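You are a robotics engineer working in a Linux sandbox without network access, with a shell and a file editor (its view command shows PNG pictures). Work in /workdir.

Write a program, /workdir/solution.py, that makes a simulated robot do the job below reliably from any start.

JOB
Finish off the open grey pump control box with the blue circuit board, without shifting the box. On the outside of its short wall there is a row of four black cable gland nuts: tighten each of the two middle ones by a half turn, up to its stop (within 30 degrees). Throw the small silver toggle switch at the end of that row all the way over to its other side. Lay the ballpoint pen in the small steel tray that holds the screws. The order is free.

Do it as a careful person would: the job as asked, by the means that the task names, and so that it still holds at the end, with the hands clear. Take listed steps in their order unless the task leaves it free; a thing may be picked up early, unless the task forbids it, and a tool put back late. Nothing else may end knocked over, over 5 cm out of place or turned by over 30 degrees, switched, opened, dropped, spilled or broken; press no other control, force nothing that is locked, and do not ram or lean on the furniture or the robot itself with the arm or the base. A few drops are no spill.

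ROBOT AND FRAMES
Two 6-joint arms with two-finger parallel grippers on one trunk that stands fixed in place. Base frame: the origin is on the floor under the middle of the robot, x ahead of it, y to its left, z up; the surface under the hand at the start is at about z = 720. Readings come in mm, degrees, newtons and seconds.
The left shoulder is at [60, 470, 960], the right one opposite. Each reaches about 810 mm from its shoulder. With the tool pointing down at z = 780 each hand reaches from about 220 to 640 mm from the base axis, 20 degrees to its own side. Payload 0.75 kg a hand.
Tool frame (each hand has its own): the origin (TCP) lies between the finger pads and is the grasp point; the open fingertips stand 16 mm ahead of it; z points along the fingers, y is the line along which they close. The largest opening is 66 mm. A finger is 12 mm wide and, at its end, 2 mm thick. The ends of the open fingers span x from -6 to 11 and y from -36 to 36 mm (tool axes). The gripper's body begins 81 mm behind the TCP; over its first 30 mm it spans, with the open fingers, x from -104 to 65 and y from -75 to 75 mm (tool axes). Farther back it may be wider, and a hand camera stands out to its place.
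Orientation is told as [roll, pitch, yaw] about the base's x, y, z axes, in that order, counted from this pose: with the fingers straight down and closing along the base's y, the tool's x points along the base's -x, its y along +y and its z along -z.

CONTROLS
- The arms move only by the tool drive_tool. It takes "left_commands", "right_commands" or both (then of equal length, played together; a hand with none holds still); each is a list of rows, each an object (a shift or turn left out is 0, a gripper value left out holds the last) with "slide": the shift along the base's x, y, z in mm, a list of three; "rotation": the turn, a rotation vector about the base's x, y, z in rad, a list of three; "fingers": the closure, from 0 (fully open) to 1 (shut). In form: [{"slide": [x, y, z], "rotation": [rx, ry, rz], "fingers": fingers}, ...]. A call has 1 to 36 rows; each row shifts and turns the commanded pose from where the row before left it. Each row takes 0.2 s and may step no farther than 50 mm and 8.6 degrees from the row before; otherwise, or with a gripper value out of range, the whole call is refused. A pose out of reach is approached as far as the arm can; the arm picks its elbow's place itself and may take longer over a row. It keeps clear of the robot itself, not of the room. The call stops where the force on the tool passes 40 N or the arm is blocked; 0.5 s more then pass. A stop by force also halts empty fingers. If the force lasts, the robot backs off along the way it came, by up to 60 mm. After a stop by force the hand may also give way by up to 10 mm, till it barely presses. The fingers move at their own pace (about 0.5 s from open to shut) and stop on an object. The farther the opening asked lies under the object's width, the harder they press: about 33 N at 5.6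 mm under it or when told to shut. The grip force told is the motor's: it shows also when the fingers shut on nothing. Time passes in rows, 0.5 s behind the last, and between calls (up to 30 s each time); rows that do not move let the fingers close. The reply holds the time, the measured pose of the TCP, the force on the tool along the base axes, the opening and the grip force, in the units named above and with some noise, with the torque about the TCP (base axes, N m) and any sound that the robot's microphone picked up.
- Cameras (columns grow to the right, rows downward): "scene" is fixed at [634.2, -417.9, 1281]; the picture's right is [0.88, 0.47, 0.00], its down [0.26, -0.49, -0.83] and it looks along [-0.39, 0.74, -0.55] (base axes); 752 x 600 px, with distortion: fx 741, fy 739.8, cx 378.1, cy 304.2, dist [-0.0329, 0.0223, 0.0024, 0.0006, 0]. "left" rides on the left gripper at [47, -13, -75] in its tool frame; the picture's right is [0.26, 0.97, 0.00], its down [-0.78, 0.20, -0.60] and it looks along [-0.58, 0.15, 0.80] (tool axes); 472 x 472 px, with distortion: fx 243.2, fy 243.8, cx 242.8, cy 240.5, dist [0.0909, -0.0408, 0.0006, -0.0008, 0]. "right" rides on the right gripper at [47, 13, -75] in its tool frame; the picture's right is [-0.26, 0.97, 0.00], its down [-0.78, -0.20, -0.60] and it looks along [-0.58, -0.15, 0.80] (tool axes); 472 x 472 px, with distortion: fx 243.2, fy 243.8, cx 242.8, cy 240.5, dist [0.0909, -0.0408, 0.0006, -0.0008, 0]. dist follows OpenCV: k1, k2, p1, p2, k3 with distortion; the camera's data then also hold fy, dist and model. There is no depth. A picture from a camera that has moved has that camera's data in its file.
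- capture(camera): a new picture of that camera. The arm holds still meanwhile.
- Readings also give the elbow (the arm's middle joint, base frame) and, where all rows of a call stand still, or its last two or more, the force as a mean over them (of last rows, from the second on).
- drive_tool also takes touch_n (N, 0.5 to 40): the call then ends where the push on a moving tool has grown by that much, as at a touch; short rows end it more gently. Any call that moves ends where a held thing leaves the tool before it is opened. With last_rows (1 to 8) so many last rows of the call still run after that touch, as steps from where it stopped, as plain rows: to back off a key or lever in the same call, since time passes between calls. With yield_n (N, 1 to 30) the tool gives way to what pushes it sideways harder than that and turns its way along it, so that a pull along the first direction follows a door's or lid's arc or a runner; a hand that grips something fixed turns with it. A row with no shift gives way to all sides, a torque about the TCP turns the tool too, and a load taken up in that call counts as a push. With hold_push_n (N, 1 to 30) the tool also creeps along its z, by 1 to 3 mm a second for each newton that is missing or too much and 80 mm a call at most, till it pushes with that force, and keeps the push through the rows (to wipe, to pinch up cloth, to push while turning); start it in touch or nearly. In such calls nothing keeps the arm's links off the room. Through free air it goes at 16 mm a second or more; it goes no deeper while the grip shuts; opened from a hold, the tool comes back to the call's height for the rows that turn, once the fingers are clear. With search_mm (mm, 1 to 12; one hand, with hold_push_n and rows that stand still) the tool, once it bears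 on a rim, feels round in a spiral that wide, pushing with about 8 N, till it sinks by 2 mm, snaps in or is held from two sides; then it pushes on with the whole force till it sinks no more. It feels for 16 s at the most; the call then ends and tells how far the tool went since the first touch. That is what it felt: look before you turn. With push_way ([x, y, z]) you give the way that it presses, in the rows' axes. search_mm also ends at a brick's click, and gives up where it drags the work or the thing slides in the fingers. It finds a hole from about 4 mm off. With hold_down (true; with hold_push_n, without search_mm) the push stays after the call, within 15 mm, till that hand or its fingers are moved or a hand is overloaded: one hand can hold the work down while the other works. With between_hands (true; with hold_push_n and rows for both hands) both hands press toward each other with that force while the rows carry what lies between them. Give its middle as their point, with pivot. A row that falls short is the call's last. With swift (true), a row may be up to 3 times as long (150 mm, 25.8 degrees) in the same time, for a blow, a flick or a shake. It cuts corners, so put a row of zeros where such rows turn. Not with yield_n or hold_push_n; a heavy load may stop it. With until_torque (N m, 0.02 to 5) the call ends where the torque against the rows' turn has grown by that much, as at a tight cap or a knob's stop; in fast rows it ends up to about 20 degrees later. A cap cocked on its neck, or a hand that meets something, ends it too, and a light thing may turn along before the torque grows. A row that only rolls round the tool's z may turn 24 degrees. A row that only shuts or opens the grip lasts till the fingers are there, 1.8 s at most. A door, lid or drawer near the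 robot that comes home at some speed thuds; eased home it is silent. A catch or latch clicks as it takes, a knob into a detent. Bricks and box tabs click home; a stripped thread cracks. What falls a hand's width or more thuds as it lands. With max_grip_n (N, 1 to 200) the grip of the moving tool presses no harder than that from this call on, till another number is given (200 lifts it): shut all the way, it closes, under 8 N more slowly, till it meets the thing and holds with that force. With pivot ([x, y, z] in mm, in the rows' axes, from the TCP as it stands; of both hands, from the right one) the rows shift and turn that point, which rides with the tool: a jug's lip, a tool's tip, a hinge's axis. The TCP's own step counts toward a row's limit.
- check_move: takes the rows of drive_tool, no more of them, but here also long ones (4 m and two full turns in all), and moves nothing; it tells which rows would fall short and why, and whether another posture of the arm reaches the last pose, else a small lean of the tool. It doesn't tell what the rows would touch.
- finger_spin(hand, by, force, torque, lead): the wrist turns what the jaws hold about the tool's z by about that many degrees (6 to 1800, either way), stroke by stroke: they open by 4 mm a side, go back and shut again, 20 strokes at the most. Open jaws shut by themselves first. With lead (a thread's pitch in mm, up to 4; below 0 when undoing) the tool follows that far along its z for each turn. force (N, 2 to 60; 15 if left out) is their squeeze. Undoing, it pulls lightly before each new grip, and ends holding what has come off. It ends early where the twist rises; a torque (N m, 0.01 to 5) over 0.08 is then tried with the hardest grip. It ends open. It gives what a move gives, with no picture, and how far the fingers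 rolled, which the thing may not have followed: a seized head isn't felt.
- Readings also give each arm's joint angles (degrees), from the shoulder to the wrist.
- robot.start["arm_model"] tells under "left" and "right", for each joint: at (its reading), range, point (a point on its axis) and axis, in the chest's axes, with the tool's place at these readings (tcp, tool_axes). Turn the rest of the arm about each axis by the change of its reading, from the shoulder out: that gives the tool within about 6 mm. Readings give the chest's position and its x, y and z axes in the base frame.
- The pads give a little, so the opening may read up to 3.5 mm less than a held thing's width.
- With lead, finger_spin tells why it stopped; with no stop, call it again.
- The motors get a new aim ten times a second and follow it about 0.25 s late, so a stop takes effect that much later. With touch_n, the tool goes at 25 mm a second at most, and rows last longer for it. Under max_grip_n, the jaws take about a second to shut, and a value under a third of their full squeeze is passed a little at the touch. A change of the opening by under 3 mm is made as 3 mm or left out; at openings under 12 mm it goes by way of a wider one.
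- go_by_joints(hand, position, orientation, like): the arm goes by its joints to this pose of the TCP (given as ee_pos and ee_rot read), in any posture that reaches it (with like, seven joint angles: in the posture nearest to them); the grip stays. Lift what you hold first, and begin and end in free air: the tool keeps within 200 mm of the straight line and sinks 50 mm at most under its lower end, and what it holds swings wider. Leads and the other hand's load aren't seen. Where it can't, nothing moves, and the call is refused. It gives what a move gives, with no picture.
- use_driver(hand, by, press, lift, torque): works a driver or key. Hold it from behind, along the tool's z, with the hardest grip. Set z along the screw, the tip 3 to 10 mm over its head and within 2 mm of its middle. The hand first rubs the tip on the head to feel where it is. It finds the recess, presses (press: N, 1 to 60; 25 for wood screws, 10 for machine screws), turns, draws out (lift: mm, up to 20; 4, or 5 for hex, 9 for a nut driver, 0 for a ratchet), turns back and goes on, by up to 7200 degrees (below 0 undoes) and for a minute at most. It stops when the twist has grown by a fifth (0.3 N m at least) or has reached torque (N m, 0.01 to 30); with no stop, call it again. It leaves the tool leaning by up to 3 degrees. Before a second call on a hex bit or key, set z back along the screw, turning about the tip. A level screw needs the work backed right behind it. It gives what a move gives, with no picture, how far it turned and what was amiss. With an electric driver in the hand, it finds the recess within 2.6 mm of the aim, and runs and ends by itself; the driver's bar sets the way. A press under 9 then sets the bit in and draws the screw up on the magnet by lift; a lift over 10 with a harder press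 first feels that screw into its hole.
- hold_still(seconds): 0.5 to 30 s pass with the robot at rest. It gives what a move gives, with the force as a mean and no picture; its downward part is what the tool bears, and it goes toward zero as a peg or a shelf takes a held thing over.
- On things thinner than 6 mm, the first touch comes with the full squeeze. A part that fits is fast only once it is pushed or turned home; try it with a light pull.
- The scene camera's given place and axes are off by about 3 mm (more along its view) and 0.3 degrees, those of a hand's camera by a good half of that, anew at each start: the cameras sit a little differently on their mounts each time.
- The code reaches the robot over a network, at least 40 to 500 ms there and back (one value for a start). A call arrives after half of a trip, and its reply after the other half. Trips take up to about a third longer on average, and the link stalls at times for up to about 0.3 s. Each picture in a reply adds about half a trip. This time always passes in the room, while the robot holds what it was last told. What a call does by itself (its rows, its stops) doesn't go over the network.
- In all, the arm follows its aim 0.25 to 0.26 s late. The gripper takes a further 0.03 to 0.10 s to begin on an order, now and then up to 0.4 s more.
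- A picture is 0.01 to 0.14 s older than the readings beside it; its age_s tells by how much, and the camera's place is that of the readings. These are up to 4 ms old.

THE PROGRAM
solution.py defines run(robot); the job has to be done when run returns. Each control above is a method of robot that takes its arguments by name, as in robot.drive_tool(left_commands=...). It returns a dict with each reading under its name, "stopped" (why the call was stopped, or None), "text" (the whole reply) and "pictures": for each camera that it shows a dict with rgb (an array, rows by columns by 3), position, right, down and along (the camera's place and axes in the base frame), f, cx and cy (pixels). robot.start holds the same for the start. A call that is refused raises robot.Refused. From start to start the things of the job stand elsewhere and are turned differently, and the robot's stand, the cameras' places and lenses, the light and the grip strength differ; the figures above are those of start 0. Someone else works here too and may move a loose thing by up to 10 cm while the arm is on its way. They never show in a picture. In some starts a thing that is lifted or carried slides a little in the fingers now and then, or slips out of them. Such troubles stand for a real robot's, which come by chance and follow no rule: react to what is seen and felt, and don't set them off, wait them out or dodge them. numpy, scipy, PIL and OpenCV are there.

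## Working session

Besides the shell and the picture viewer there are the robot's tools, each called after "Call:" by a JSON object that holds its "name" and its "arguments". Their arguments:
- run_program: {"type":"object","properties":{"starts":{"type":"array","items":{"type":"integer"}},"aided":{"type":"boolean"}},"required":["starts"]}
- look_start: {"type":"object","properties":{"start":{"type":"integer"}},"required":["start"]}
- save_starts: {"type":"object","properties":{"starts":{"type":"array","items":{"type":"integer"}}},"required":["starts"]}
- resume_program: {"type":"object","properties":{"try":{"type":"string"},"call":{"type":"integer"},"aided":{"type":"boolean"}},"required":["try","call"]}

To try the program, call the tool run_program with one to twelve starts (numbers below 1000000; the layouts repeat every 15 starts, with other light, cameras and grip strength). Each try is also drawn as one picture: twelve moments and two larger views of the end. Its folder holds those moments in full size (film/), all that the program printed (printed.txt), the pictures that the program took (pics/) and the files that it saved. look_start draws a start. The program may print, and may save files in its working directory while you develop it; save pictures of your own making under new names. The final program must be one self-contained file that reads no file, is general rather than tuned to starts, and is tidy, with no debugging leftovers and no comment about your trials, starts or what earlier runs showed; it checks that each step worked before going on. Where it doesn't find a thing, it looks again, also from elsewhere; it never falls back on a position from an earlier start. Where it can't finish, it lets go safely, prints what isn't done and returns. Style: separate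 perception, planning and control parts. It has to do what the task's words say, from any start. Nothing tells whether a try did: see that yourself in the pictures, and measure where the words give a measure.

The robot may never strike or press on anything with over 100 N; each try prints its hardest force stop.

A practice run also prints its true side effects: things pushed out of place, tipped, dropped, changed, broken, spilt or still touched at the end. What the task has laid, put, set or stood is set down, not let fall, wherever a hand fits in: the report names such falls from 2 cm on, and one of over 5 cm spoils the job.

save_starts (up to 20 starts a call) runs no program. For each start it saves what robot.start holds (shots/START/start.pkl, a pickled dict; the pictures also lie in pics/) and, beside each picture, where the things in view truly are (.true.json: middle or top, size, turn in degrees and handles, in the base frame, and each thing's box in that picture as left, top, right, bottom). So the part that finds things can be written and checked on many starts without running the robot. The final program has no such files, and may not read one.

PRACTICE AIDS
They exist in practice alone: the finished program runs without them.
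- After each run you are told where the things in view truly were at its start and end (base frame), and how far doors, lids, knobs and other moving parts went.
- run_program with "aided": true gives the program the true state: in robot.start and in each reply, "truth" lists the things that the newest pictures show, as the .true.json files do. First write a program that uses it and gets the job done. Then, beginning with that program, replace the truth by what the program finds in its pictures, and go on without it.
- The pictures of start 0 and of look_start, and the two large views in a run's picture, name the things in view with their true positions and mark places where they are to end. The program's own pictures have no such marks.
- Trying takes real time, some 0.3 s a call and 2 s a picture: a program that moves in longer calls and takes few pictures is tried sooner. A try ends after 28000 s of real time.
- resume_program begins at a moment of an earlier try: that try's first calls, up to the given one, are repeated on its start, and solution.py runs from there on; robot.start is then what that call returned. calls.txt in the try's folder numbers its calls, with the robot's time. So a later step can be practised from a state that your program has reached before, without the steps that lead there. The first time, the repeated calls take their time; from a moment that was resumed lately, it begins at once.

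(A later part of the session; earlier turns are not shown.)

View /workdir/v/scenes0.png

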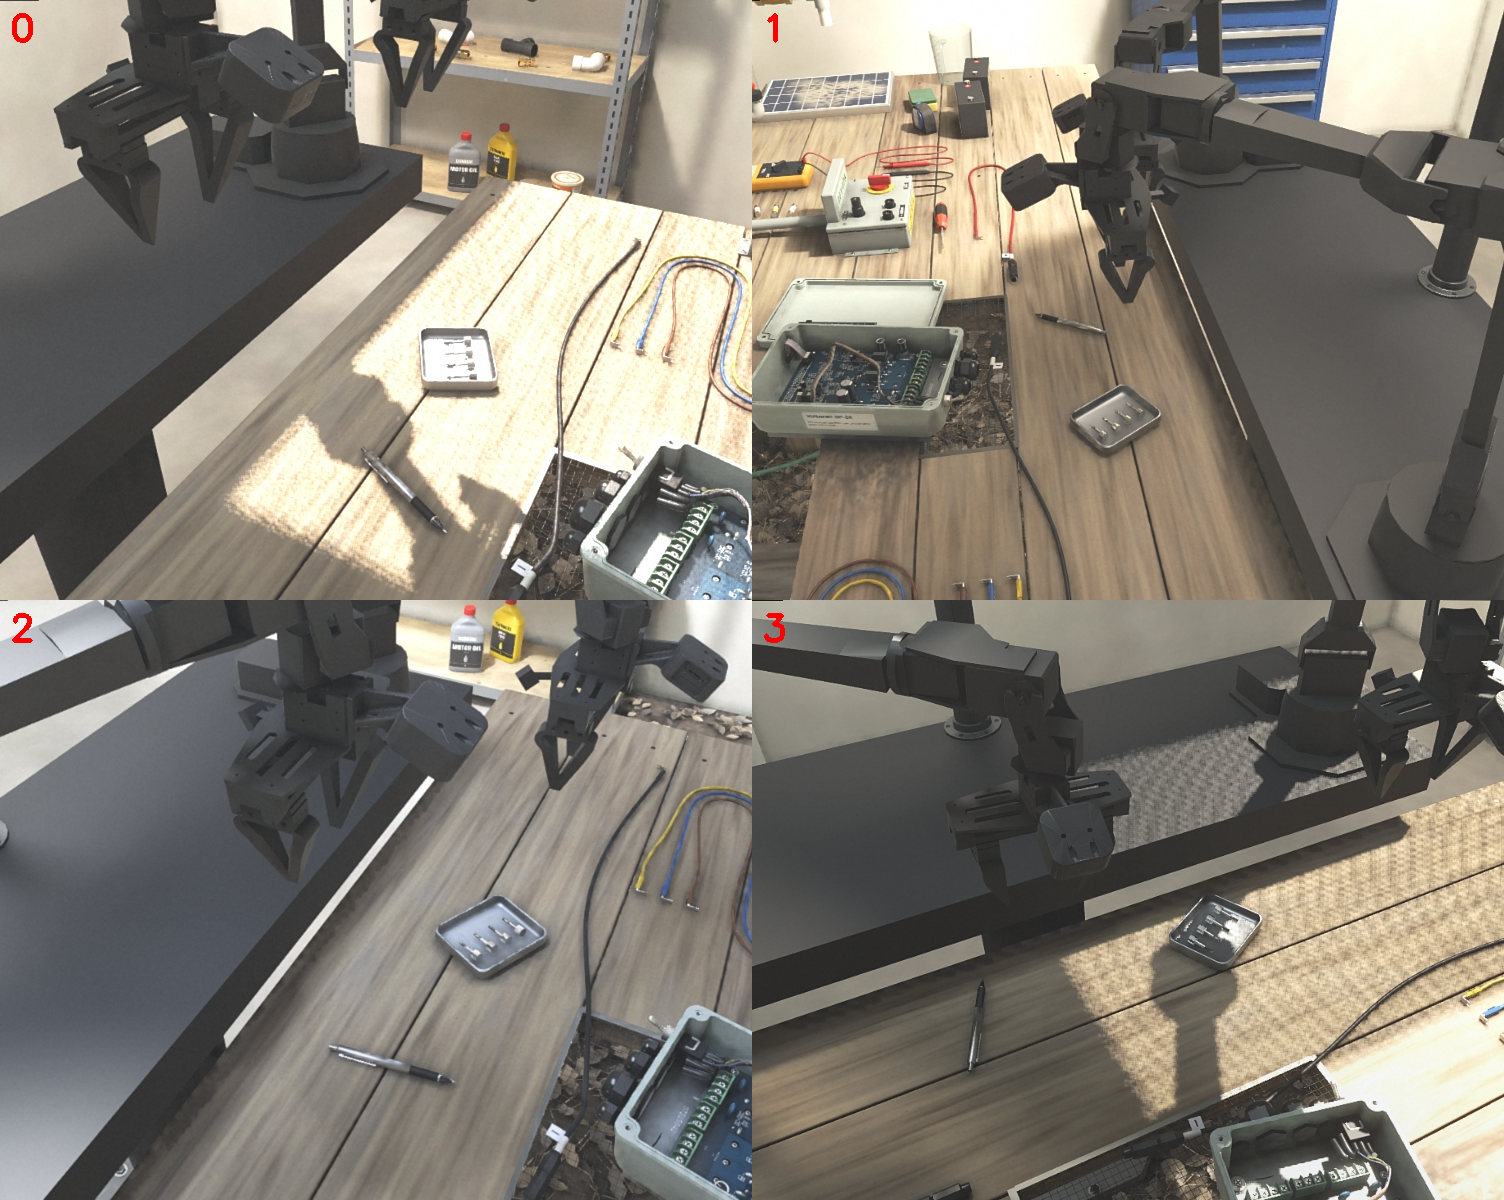

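View /workdir/v/scenes1.png

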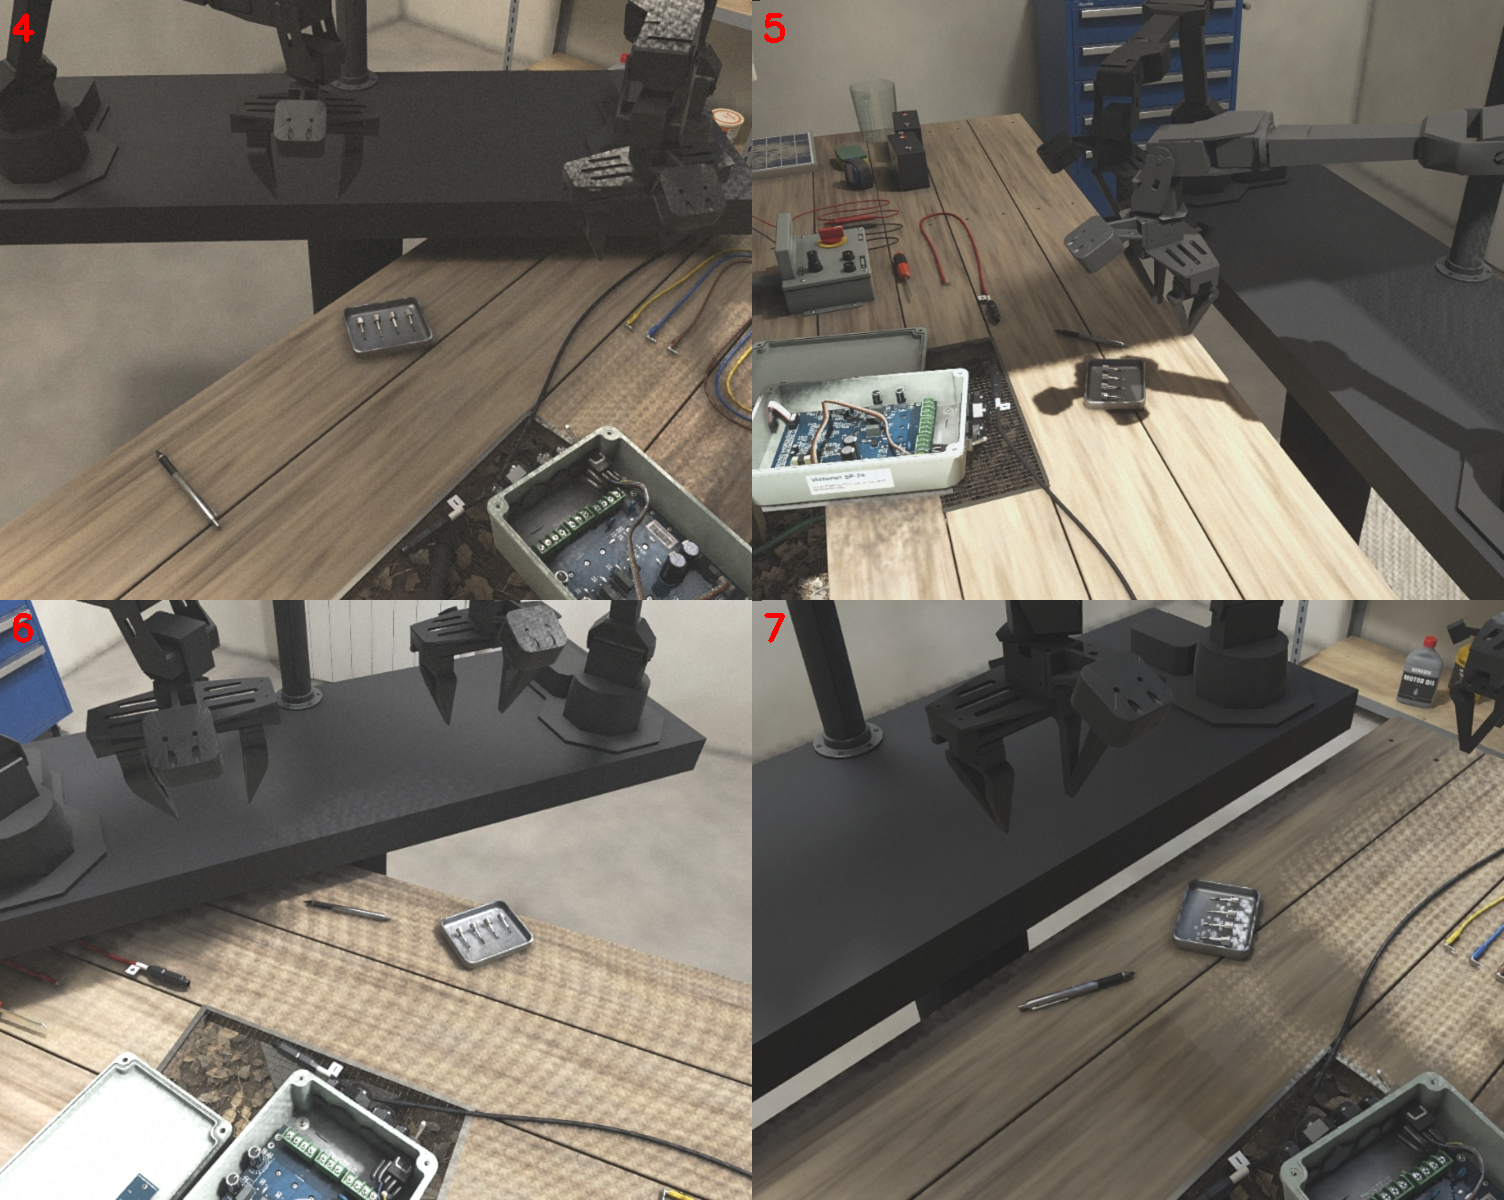

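View /workdir/v/scenes2.png

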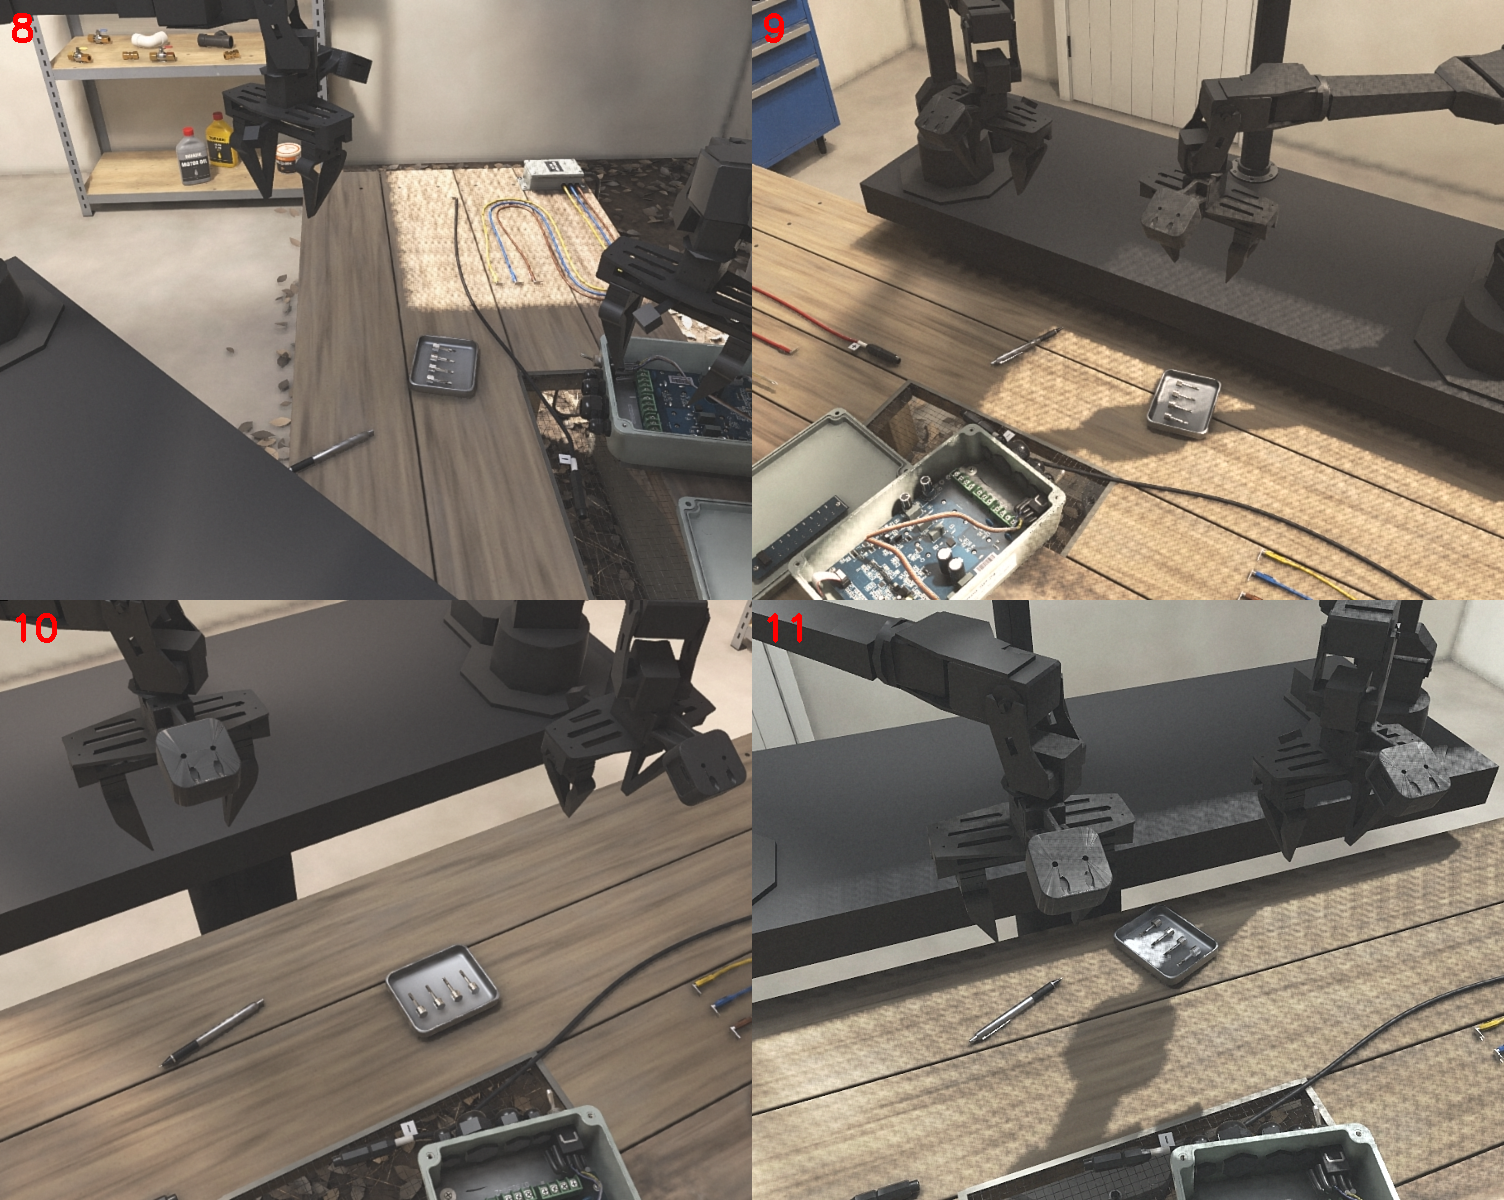

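View /workdir/v/scenes3.png

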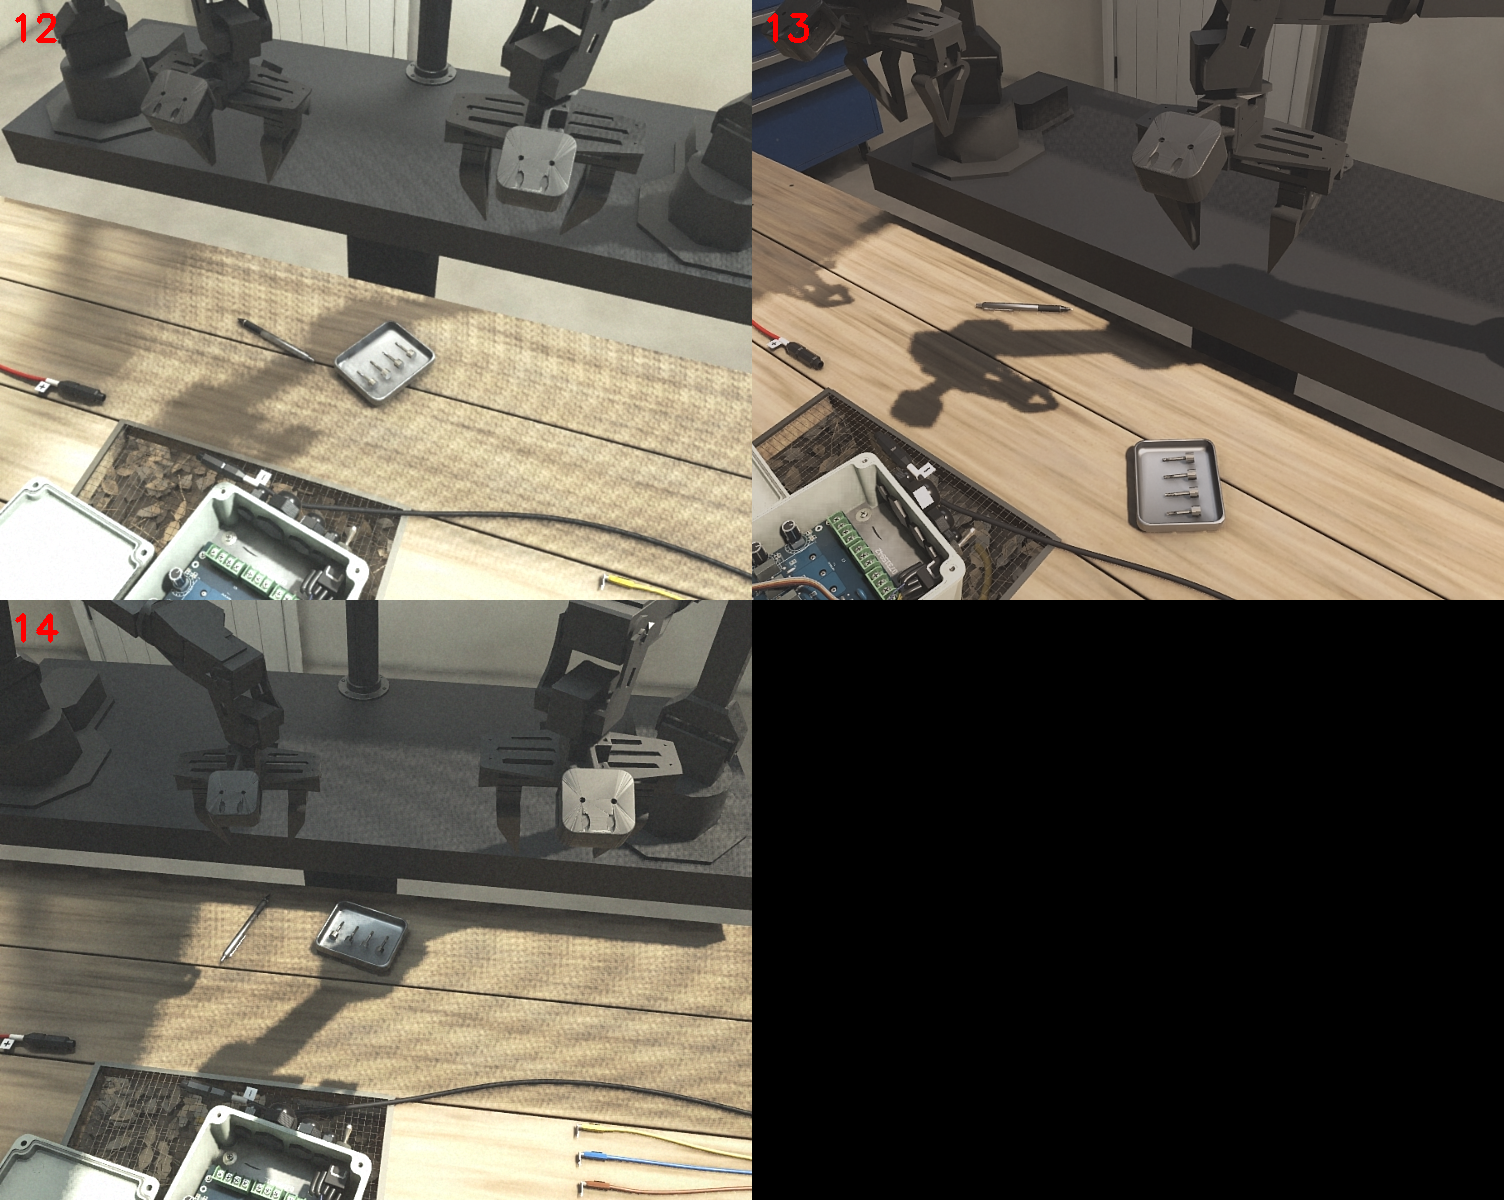

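```bash
cd /workdir; cat > tr.py <<'E'
import json,pickle,sys
def truth(i):
    T={}
    for c in ['scene','right','left']:
        for t in json.load(open(f'shots/{i}/pics/000_{c}.true.json'))['things']:
            T.setdefault(t['name'],t)
    return T
if __name__=='__main__':
  for i in range(15):
    T=truth(i); d=pickle.load(open(f'shots/{i}/start.pkl','rb'))
    print('==',i,'L',d['left_ee_pos'],'R',d['right_ee_pos'],'cam',d['pictures']['scene']['position'],d['pictures']['scene']['f'], d['chest position'])
    for n in ['ballpoint pen','screw tray']:
        t=T.get(n)
        if t: print('  ',n,t['centre'],t['size'],t['yaw'],t['foot_top_z'])
    for n in ['sensor gland nut','pump gland nut','solar gland nut','battery gland nut','mode switch']:
        t=T.get(n)
        if t: print('  ',n,t['centre'],t['pivot'],t['axis'],t['now'],t['shut_open'])
    print('  ',[n for n in T if 'gland' not in n and n not in ('ballpoint pen','screw tray','mode switch')])
E
python3 tr.py
```

```text
== 0 L [330.3, 256.5, 1059.5] R [285.6, -52.1, 1042.6] cam [ 634.2 -417.9 1281. ] 741.0 [0.0, 0.1, 960.1]
   ballpoint pen [414.0, 47.0, 724.0] [138.0, 12.0, 10.0] 154.0 [717.0, 731.0]
   screw tray [382.0, 266.0, 728.0] [90.0, 110.0, 16.0] 27.0 [720.0, 736.0]
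   sensor gland nut [589.0, 26.0, 767.0] [605.0, 23.0, 767.0] [0.98, -0.21, 0.0] 0.0 [0.0, 180.0]
   pump gland nut [592.0, 58.0, 767.0] [612.0, 53.0, 767.0] [0.98, -0.21, 0.0] 0.0 [0.0, 180.0]
   solar gland nut [602.0, 92.0, 767.0] [619.0, 88.0, 767.0] [0.98, -0.21, 0.0] 0.0 [0.0, 180.0]
   battery gland nut [609.0, 116.0, 767.0] [624.0, 113.0, 767.0] [0.98, -0.21, 0.0] 0.0 [0.0, 180.0]
   mode switch [606.0, 135.0, 784.0] [618.0, 132.0, 778.0] [-0.21, -0.98, 0.0] -25.0 [-25.0, 25.0]
   ['knurled cover screw', 'black array lead', 'minus array plug', 'W fork lug', 'V fork lug', 'plus array plug']
== 1 L [353.1, 224.7, 1063.6] R [282.9, -62.9, 1008.2] cam [ 461.1  905.1 1531.8] 779.1 [0.0, -0.1, 960.2]
   ballpoint pen [379.0, -136.0, 724.0] [138.0, 12.0, 10.0] 147.0 [717.0, 731.0]
   screw tray [338.0, 103.0, 728.0] [90.0, 110.0, 16.0] 121.0 [720.0, 736.0]
   sensor gland nut [539.0, -24.0, 767.0] [555.0, -27.0, 767.0] [0.98, -0.21, 0.0] 0.0 [0.0, 180.0]
   pump gland nut [542.0, 7.0, 767.0] [562.0, 3.0, 767.0] [0.98, -0.21, 0.0] 0.0 [0.0, 180.0]
   solar gland nut [552.0, 42.0, 767.0] [569.0, 38.0, 767.0] [0.98, -0.21, 0.0] 0.0 [0.0, 180.0]
   battery gland nut [559.0, 66.0, 767.0] [574.0, 62.0, 767.0] [0.98, -0.21, 0.0] 0.0 [0.0, 180.0]
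   mode switch [556.0, 85.0, 784.0] [568.0, 82.0, 778.0] [-0.21, -0.98, 0.0] -25.0 [-25.0, 25.0]
   ['knurled cover screw', 'minus array plug', 'black array lead', 'W fork lug', 'V fork lug', 'U fork lug']
== 2 L [400.5, 261.6, 970.2] R [288.1, -35.8, 1036.7] cam [ 520.1 -407.1 1395.2] 779.1 [0.1, -0.1, 960.1]
   ballpoint pen [327.0, 12.0, 724.0] [138.0, 12.0, 10.0] -173.0 [717.0, 731.0]
   screw tray [354.0, 229.0, 728.0] [90.0, 110.0, 16.0] -28.0 [720.0, 736.0]
   sensor gland nut [539.0, 26.0, 767.0] [555.0, 23.0, 767.0] [0.98, -0.21, 0.0] 0.0 [0.0, 180.0]
   pump gland nut [542.0, 57.0, 767.0] [562.0, 53.0, 767.0] [0.98, -0.21, 0.0] 0.0 [0.0, 180.0]
   solar gland nut [552.0, 92.0, 767.0] [569.0, 88.0, 767.0] [0.98, -0.21, 0.0] 0.0 [0.0, 180.0]
   battery gland nut [559.0, 116.0, 767.0] [574.0, 112.0, 767.0] [0.98, -0.21, 0.0] 0.0 [0.0, 180.0]
   mode switch [556.0, 135.0, 784.0] [568.0, 132.0, 778.0] [-0.21, -0.98, 0.0] -25.0 [-25.0, 25.0]
   ['knurled cover screw', 'black array lead', 'W fork lug', 'V fork lug', 'U fork lug', 'B+ terminal screw']
== 3 L [406.2, 276.9, 1029.4] R [345.0, -78.7, 980.2] cam [ 840.4 -233.5 1437.6] 746.4 [-0.0, 0.0, 960.0]
   ballpoint pen [269.0, -158.0, 724.0] [138.0, 12.0, 10.0] -24.0 [717.0, 731.0]
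   screw tray [264.0, 174.0, 728.0] [90.0, 110.0, 16.0] -150.0 [720.0, 736.0]
   sensor gland nut [539.0, 26.0, 767.0] [555.0, 23.0, 767.0] [0.98, -0.21, 0.0] 0.0 [0.0, 180.0]
   pump gland nut [542.0, 57.0, 767.0] [562.0, 53.0, 767.0] [0.98, -0.21, 0.0] 0.0 [0.0, 180.0]
   solar gland nut [552.0, 92.0, 767.0] [569.0, 88.0, 767.0] [0.98, -0.21, 0.0] 0.0 [0.0, 180.0]
   battery gland nut [559.0, 116.0, 767.0] [574.0, 112.0, 767.0] [0.98, -0.21, 0.0] 0.0 [0.0, 180.0]
   mode switch [556.0, 135.0, 784.0] [568.0, 132.0, 778.0] [-0.21, -0.98, 0.0] -25.0 [-25.0, 25.0]
   ['minus array plug', 'black array lead', 'plus array plug', 'W fork lug', 'knurled cover screw', 'TANK terminal screw', 'V fork lug', 'COM2 terminal screw']
== 4 L [444.9, 292.3, 972.1] R [350.8, -46.5, 982.0] cam [1035.5   19.  1438.1] 736.3 [0.0, -0.0, 960.0]
   ballpoint pen [564.0, -188.0, 724.0] [138.0, 12.0, 10.0] 41.0 [717.0, 731.0]
   screw tray [319.0, 46.0, 728.0] [90.0, 110.0, 16.0] -167.0 [720.0, 736.0]
   pump gland nut [590.0, 176.0, 767.0] [607.0, 187.0, 767.0] [0.84, 0.54, 0.0] 0.0 [0.0, 180.0]
   solar gland nut [572.0, 208.0, 767.0] [587.0, 218.0, 767.0] [0.84, 0.54, 0.0] 0.0 [0.0, 180.0]
   battery gland nut [561.0, 230.0, 767.0] [574.0, 238.0, 767.0] [0.84, 0.54, 0.0] 0.0 [0.0, 180.0]
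   mode switch [545.0, 241.0, 784.0] [556.0, 248.0, 778.0] [0.54, -0.84, 0.0] -25.0 [-25.0, 25.0]
   ['knurled cover screw', 'B+ terminal screw', 'B- terminal screw', 'black array lead', 'P+ terminal screw', 'P- terminal screw', 'U terminal screw']
== 5 L [386.3, 161.0, 975.0] R [341.4, -93.3, 970.6] cam [ 685.4  861.  1447.6] 779.1 [-0.1, 0.2, 960.0]
   ballpoint pen [378.0, -176.0, 724.0] [138.0, 12.0, 10.0] 139.0 [717.0, 731.0]
   screw tray [382.0, -39.0, 728.0] [90.0, 110.0, 16.0] -20.0 [720.0, 736.0]
   sensor gland nut [589.0, -24.0, 767.0] [605.0, -27.0, 767.0] [0.98, -0.21, 0.0] 0.0 [0.0, 180.0]
   pump gland nut [592.0, 8.0, 767.0] [612.0, 3.0, 767.0] [0.98, -0.21, 0.0] 0.0 [0.0, 180.0]
   solar gland nut [602.0, 42.0, 767.0] [619.0, 38.0, 767.0] [0.98, -0.21, 0.0] 0.0 [0.0, 180.0]
   battery gland nut [609.0, 66.0, 767.0] [624.0, 63.0, 767.0] [0.98, -0.21, 0.0] 0.0 [0.0, 180.0]
   mode switch [606.0, 85.0, 784.0] [618.0, 82.0, 778.0] [-0.21, -0.98, 0.0] -25.0 [-25.0, 25.0]
   ['knurled cover screw', 'black array lead', 'minus array plug', 'W fork lug', 'plus array plug', 'V fork lug']
== 6 L [279.9, 75.6, 1059.0] R [346.6, -234.7, 1062.2] cam [ 839.  -265.8 1422.8] 638.6 [-0.4, -0.1, 960.2]
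   ballpoint pen [223.0, -68.0, 724.0] [138.0, 12.0, 10.0] 53.0 [717.0, 731.0]
   screw tray [345.0, 100.0, 728.0] [90.0, 110.0, 16.0] -178.0 [720.0, 736.0]
   sensor gland nut [506.0, -186.0, 767.0] [515.0, -200.0, 767.0] [0.54, -0.84, 0.0] 0.0 [0.0, 180.0]
   pump gland nut [530.0, -166.0, 767.0] [541.0, -183.0, 767.0] [0.54, -0.84, 0.0] 0.0 [0.0, 180.0]
   solar gland nut [561.0, -148.0, 767.0] [571.0, -163.0, 767.0] [0.54, -0.84, 0.0] 0.0 [0.0, 180.0]
   mode switch [595.0, -121.0, 784.0] [602.0, -131.0, 778.0] [-0.84, -0.54, 0.0] -25.0 [-25.0, 25.0]
   ['knurled cover screw', 'minus array plug', 'TANK terminal screw', 'speed knob', 'COM2 terminal screw', 'plus array plug', 'COM1 terminal screw']
== 7 L [452.4, 354.0, 988.6] R [283.4, -61.5, 1021.5] cam [ 686.4 -357.2 1368.2] 776.4 [0.1, 0.1, 960.0]
   ballpoint pen [250.0, -7.0, 724.0] [138.0, 12.0, 10.0] -112.0 [717.0, 731.0]
   screw tray [281.0, 183.0, 728.0] [90.0, 110.0, 16.0] 31.0 [720.0, 736.0]
   pump gland nut [542.0, 8.0, 767.0] [562.0, 3.0, 767.0] [0.98, -0.21, 0.0] 0.0 [0.0, 180.0]
   solar gland nut [552.0, 42.0, 767.0] [569.0, 38.0, 767.0] [0.98, -0.21, 0.0] 0.0 [0.0, 180.0]
   mode switch [556.0, 85.0, 784.0] [568.0, 82.0, 778.0] [-0.21, -0.98, 0.0] -25.0 [-25.0, 25.0]
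   ['W fork lug', 'V fork lug', 'black array lead', 'U fork lug', 'knurled cover screw', 'blue pump wire', 'yellow pump wire', 'brown pump wire']
== 8 L [326.1, 138.1, 1044.6] R [400.1, -261.0, 979.1] cam [-109.9 -369.  1398.7] 693.9 [0.0, -0.0, 960.1]
   ballpoint pen [282.0, 59.0, 724.0] [138.0, 12.0, 10.0] -16.0 [717.0, 731.0]
   screw tray [506.0, 45.0, 728.0] [90.0, 110.0, 16.0] 121.0 [720.0, 736.0]
   sensor gland nut [506.0, -186.0, 767.0] [515.0, -200.0, 767.0] [0.54, -0.84, 0.0] 0.0 [0.0, 180.0]
   pump gland nut [530.0, -166.0, 767.0] [541.0, -183.0, 767.0] [0.54, -0.84, 0.0] 0.0 [0.0, 180.0]
   solar gland nut [561.0, -148.0, 767.0] [571.0, -163.0, 767.0] [0.54, -0.84, 0.0] 0.0 [0.0, 180.0]
   battery gland nut [583.0, -137.0, 767.0] [592.0, -150.0, 767.0] [0.54, -0.84, 0.0] 0.0 [0.0, 180.0]
   mode switch [595.0, -121.0, 784.0] [602.0, -131.0, 778.0] [-0.84, -0.54, 0.0] -25.0 [-25.0, 25.0]
   ['minus array plug', 'speed knob', 'timer knob', 'pump control box', 'control box cover', 'knurled cover screw']
== 9 L [328.4, 133.3, 1041.7] R [313.4, -164.2, 1063.2] cam [ 982.7  395.1 1600.5] 779.1 [0.2, -0.1, 960.0]
   ballpoint pen [284.0, -172.0, 724.0] [138.0, 12.0, 10.0] -23.0 [717.0, 731.0]
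   screw tray [275.0, 100.0, 728.0] [90.0, 110.0, 16.0] -78.0 [720.0, 736.0]
   sensor gland nut [489.0, -74.0, 767.0] [505.0, -77.0, 767.0] [0.98, -0.21, 0.0] 0.0 [0.0, 180.0]
   pump gland nut [492.0, -43.0, 767.0] [512.0, -47.0, 767.0] [0.98, -0.21, 0.0] 0.0 [0.0, 180.0]
   solar gland nut [502.0, -8.0, 767.0] [519.0, -12.0, 767.0] [0.98, -0.21, 0.0] 0.0 [0.0, 180.0]
   battery gland nut [509.0, 16.0, 767.0] [524.0, 12.0, 767.0] [0.98, -0.21, 0.0] 0.0 [0.0, 180.0]
   mode switch [506.0, 35.0, 784.0] [518.0, 32.0, 778.0] [-0.21, -0.98, 0.0] -25.0 [-25.0, 25.0]
   ['knurled cover screw', 'black array lead', 'minus array plug', 'W fork lug', 'V fork lug', 'B- terminal screw']
== 10 L [431.6, 263.6, 986.7] R [338.0, -104.9, 1032.8] cam [ 829.3 -159.  1492.3] 779.1 [0.0, -0.1, 960.1]
   ballpoint pen [351.0, -136.0, 724.0] [138.0, 12.0, 10.0] 103.0 [717.0, 731.0]
   screw tray [418.0, 122.0, 728.0] [90.0, 110.0, 16.0] 1.0 [720.0, 736.0]
   sensor gland nut [589.0, 26.0, 767.0] [605.0, 23.0, 767.0] [0.98, -0.21, 0.0] 0.0 [0.0, 180.0]
   pump gland nut [592.0, 57.0, 767.0] [612.0, 53.0, 767.0] [0.98, -0.21, 0.0] 0.0 [0.0, 180.0]
   solar gland nut [602.0, 92.0, 767.0] [619.0, 88.0, 767.0] [0.98, -0.21, 0.0] 0.0 [0.0, 180.0]
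   battery gland nut [609.0, 116.0, 767.0] [624.0, 112.0, 767.0] [0.98, -0.21, 0.0] 0.0 [0.0, 180.0]
   mode switch [606.0, 135.0, 784.0] [618.0, 132.0, 778.0] [-0.21, -0.98, 0.0] -25.0 [-25.0, 25.0]
   ['knurled cover screw', 'black array lead', 'W fork lug', 'V fork lug', 'U fork lug', 'B+ terminal screw']
== 11 L [386.2, 160.8, 964.1] R [399.6, -122.1, 967.6] cam [ 854.3 -208.5 1383.4] 730.9 [0.1, 0.0, 959.9]
   ballpoint pen [284.0, -137.0, 724.0] [138.0, 12.0, 10.0] -65.0 [717.0, 731.0]
   screw tray [247.0, 62.0, 728.0] [90.0, 110.0, 16.0] 113.0 [720.0, 736.0]
   sensor gland nut [539.0, -24.0, 767.0] [555.0, -27.0, 767.0] [0.98, -0.21, 0.0] 0.0 [0.0, 180.0]
   pump gland nut [542.0, 8.0, 767.0] [562.0, 3.0, 767.0] [0.98, -0.21, 0.0] 0.0 [0.0, 180.0]
   solar gland nut [552.0, 42.0, 767.0] [569.0, 38.0, 767.0] [0.98, -0.21, 0.0] 0.0 [0.0, 180.0]
   battery gland nut [559.0, 66.0, 767.0] [574.0, 63.0, 767.0] [0.98, -0.21, 0.0] 0.0 [0.0, 180.0]
   mode switch [556.0, 85.0, 784.0] [568.0, 82.0, 778.0] [-0.21, -0.98, 0.0] -25.0 [-25.0, 25.0]
   ['minus array plug', 'knurled cover screw', 'black array lead', 'plus array plug', 'speed knob', 'V terminal screw']
== 12 L [383.2, 224.6, 1042.1] R [347.6, -67.6, 1008.9] cam [ 855.2  237.6 1419.6] 658.5 [-0.0, 0.1, 959.9]
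   ballpoint pen [356.0, -64.0, 724.0] [138.0, 12.0, 10.0] 74.0 [717.0, 731.0]
   screw tray [350.0, 91.0, 728.0] [90.0, 110.0, 16.0] 61.0 [720.0, 736.0]
   sensor gland nut [589.0, 26.0, 767.0] [605.0, 23.0, 767.0] [0.98, -0.21, 0.0] 0.0 [0.0, 180.0]
   pump gland nut [592.0, 57.0, 767.0] [612.0, 53.0, 767.0] [0.98, -0.21, 0.0] 0.0 [0.0, 180.0]
   solar gland nut [602.0, 92.0, 767.0] [619.0, 88.0, 767.0] [0.98, -0.21, 0.0] 0.0 [0.0, 180.0]
   battery gland nut [609.0, 116.0, 767.0] [624.0, 112.0, 767.0] [0.98, -0.21, 0.0] 0.0 [0.0, 180.0]
   mode switch [606.0, 135.0, 784.0] [618.0, 132.0, 778.0] [-0.21, -0.98, 0.0] -25.0 [-25.0, 25.0]
   ['knurled cover screw', 'minus array plug', 'black array lead', 'plus array plug', 'W fork lug', 'TANK terminal screw']
== 13 L [336.1, 111.5, 1034.0] R [347.9, -233.4, 1057.5] cam [ 773.1  314.1 1356.3] 712.6 [-0.1, 0.0, 960.1]
   ballpoint pen [227.0, -241.0, 724.0] [138.0, 12.0, 10.0] -59.0 [717.0, 731.0]
   screw tray [361.0, 92.0, 728.0] [90.0, 110.0, 16.0] 126.0 [720.0, 736.0]
   sensor gland nut [539.0, -124.0, 767.0] [555.0, -127.0, 767.0] [0.98, -0.21, 0.0] 0.0 [0.0, 180.0]
   pump gland nut [542.0, -93.0, 767.0] [562.0, -97.0, 767.0] [0.98, -0.21, 0.0] 0.0 [0.0, 180.0]
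   solar gland nut [552.0, -58.0, 767.0] [569.0, -62.0, 767.0] [0.98, -0.21, 0.0] 0.0 [0.0, 180.0]
   battery gland nut [559.0, -34.0, 767.0] [574.0, -38.0, 767.0] [0.98, -0.21, 0.0] 0.0 [0.0, 180.0]
   mode switch [556.0, -15.0, 784.0] [568.0, -18.0, 778.0] [-0.21, -0.98, 0.0] -25.0 [-25.0, 25.0]
   ['knurled cover screw', 'black array lead', 'minus array plug', 'W fork lug', 'V fork lug', 'plus array plug']
== 14 L [377.5, 255.3, 1058.7] R [282.3, -61.4, 940.8] cam [ 821.9  151.5 1474.6] 670.2 [-0.0, -0.0, 959.9]
   ballpoint pen [252.0, -107.0, 724.0] [138.0, 12.0, 10.0] -17.0 [717.0, 731.0]
   screw tray [252.0, 58.0, 728.0] [90.0, 110.0, 16.0] -16.0 [720.0, 736.0]
   sensor gland nut [539.0, -24.0, 767.0] [555.0, -27.0, 767.0] [0.98, -0.21, 0.0] 0.0 [0.0, 180.0]
   pump gland nut [542.0, 8.0, 767.0] [562.0, 3.0, 767.0] [0.98, -0.21, 0.0] 0.0 [0.0, 180.0]
   solar gland nut [552.0, 42.0, 767.0] [569.0, 38.0, 767.0] [0.98, -0.21, 0.0] 0.0 [0.0, 180.0]
   battery gland nut [559.0, 66.0, 767.0] [574.0, 63.0, 767.0] [0.98, -0.21, 0.0] 0.0 [0.0, 180.0]
   mode switch [556.0, 85.0, 784.0] [568.0, 82.0, 778.0] [-0.21, -0.98, 0.0] -25.0 [-25.0, 25.0]
   ['knurled cover screw', 'minus array plug', 'black array lead', 'W fork lug', 'TANK terminal screw', 'COM2 terminal screw']
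```

```bash
cd /workdir; python3 -c "
import pickle, numpy as np, cv2, json
from tr import truth
ims=[]
for i in range(15):
    d=pickle.load(open(f'shots/{i}/start.pkl','rb'))
    for c in ['right','left']:
        p=d['pictures'][c]
        im=p['rgb'][:,:,::-1].copy()
        print(i,c,im.shape,p['f'],p['fy'],p['cx'],p['cy'],p['dist'], d[c+'_ee_rot'])
        im=cv2.resize(im,(472,472))
        cv2.putText(im,str(i)+c[0],(10,40),0,1.2,(0,0,255),3)
        ims.append(im)
cv2.imwrite('v/h0.png',np.vstack([np.hstack(ims[2:6]),np.hstack(ims[8:12]),np.hstack(ims[12:14]+ims[16:18])]))
T=truth(8)
for n in ['pump control box','control box cover','speed knob']: print(T[n])
"

```

```text
0 right (472, 472, 3) 243.2 243.8 242.8 240.5 [ 0.0909 -0.0408  0.0006 -0.0008  0.    ] [-0.6, 0.2, 0.0]
0 left (472, 472, 3) 243.2 243.8 242.8 240.5 [ 0.0909 -0.0408  0.0006 -0.0008  0.    ] [0.3, 0.5, 0.0]
1 right (472, 472, 3) 243.2 243.8 242.8 240.5 [ 0.0909 -0.0408  0.0006 -0.0008  0.    ] [-0.5, 0.4, 0.1]
1 left (472, 472, 3) 243.2 243.8 242.8 240.5 [ 0.0909 -0.0408  0.0006 -0.0008  0.    ] [0.3, 0.4, 0.0]
2 right (472, 472, 3) 243.2 243.8 242.8 240.5 [ 0.0909 -0.0408  0.0006 -0.0008  0.    ] [-0.6, 0.4, 0.1]
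2 left (472, 472, 3) 243.2 243.8 242.8 240.5 [ 0.0909 -0.0408  0.0006 -0.0008  0.    ] [0.5, 0.6, -0.1]
3 right (472, 472, 3) 243.2 243.8 242.8 240.5 [ 0.0909 -0.0408  0.0006 -0.0008  0.    ] [-0.7, 0.4, 0.0]
3 left (472, 472, 3) 243.2 243.8 242.8 240.5 [ 0.0909 -0.0408  0.0006 -0.0008  0.    ] [0.4, 0.6, -0.1]
4 right (472, 472, 3) 243.2 243.8 242.8 240.5 [ 0.0909 -0.0408  0.0006 -0.0008  0.    ] [-0.6, 0.5, 0.1]
4 left (472, 472, 3) 243.2 243.8 242.8 240.5 [ 0.0909 -0.0408  0.0006 -0.0008  0.    ] [0.3, 0.7, 0.0]
5 right (472, 472, 3) 243.2 243.8 242.8 240.5 [ 0.0909 -0.0408  0.0006 -0.0008  0.    ] [-0.5, 0.3, 0.2]
5 left (472, 472, 3) 243.2 243.8 242.8 240.5 [ 0.0909 -0.0408  0.0006 -0.0008  0.    ] [0.5, 0.5, 0.0]
6 right (472, 472, 3) 243.2 243.8 242.8 240.5 [ 0.0909 -0.0408  0.0006 -0.0008  0.    ] [-0.4, 0.4, 0.1]
6 left (472, 472, 3) 243.2 243.8 242.8 240.5 [ 0.0909 -0.0408  0.0006 -0.0008  0.    ] [0.7, 0.5, -0.1]
7 right (472, 472, 3) 243.2 243.8 242.8 240.5 [ 0.0909 -0.0408  0.0006 -0.0008  0.    ] [-0.7, 0.3, 0.1]
7 left (472, 472, 3) 243.2 243.8 242.8 240.5 [ 0.0909 -0.0408  0.0006 -0.0008  0.    ] [0.3, 0.6, -0.1]
8 right (472, 472, 3) 243.2 243.8 242.8 240.5 [ 0.0909 -0.0408  0.0006 -0.0008  0.    ] [-0.4, 0.4, 0.1]
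8 left (472, 472, 3) 243.2 243.8 242.8 240.5 [ 0.0909 -0.0408  0.0006 -0.0008  0.    ] [0.6, 0.4, -0.1]
9 right (472, 472, 3) 243.2 243.8 242.8 240.5 [ 0.0909 -0.0408  0.0006 -0.0008  0.    ] [-0.4, 0.6, 0.1]
9 left (472, 472, 3) 243.2 243.8 242.8 240.5 [ 0.0909 -0.0408  0.0006 -0.0008  0.    ] [0.5, 0.4, -0.1]
10 right (472, 472, 3) 243.2 243.8 242.8 240.5 [ 0.0909 -0.0408  0.0006 -0.0008  0.    ] [-0.5, 0.5, 0.0]
10 left (472, 472, 3) 243.2 243.8 242.8 240.5 [ 0.0909 -0.0408  0.0006 -0.0008  0.    ] [0.3, 0.6, -0.2]
11 right (472, 472, 3) 243.2 243.8 242.8 240.5 [ 0.0909 -0.0408  0.0006 -0.0008  0.    ] [-0.3, 0.5, 0.1]
11 left (472, 472, 3) 243.2 243.8 242.8 240.5 [ 0.0909 -0.0408  0.0006 -0.0008  0.    ] [0.5, 0.5, 0.0]
12 right (472, 472, 3) 243.2 243.8 242.8 240.5 [ 0.0909 -0.0408  0.0006 -0.0008  0.    ] [-0.7, 0.5, 0.0]
12 left (472, 472, 3) 243.2 243.8 242.8 240.5 [ 0.0909 -0.0408  0.0006 -0.0008  0.    ] [0.3, 0.6, -0.1]
13 right (472, 472, 3) 243.2 243.8 242.8 240.5 [ 0.0909 -0.0408  0.0006 -0.0008  0.    ] [-0.4, 0.3, 0.0]
13 left (472, 472, 3) 243.2 243.8 242.8 240.5 [ 0.0909 -0.0408  0.0006 -0.0008  0.    ] [0.6, 0.5, 0.0]
14 right (472, 472, 3) 243.2 243.8 242.8 240.5 [ 0.0909 -0.0408  0.0006 -0.0008  0.    ] [-0.5, 0.4, 0.0]
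14 left (472, 472, 3) 243.2 243.8 242.8 240.5 [ 0.0909 -0.0408  0.0006 -0.0008  0.    ] [0.4, 0.5, 0.0]
{'name': 'pump control box', 'centre': [634.0, -280.0, 759.0], 'size': [181.0, 288.0, 78.0], 'yaw': -147.0, 'tilt': 0, 'foot_top_z': [720.0, 798.0], 'box': [593, 334, 767, 484]}
{'name': 'control box cover', 'centre': [504.0, -464.0, 731.0], 'size': [181.0, 280.0, 23.0], 'yaw': -146.0, 'tilt': 0, 'foot_top_z': [720.0, 743.0], 'box': [676, 497, 767, 614]}
{'name': 'speed knob', 'centre': [552.0, -285.0, 773.0], 'handles': [[552.0, -285.0, 776.0]], 'moves': 'turns', 'axis': [0.0, 0.0, -1.0], 'pivot': [552.0, -285.0, 753.0], 'now': 0.0, 'shut_open': [0.0, 270.0]}
```

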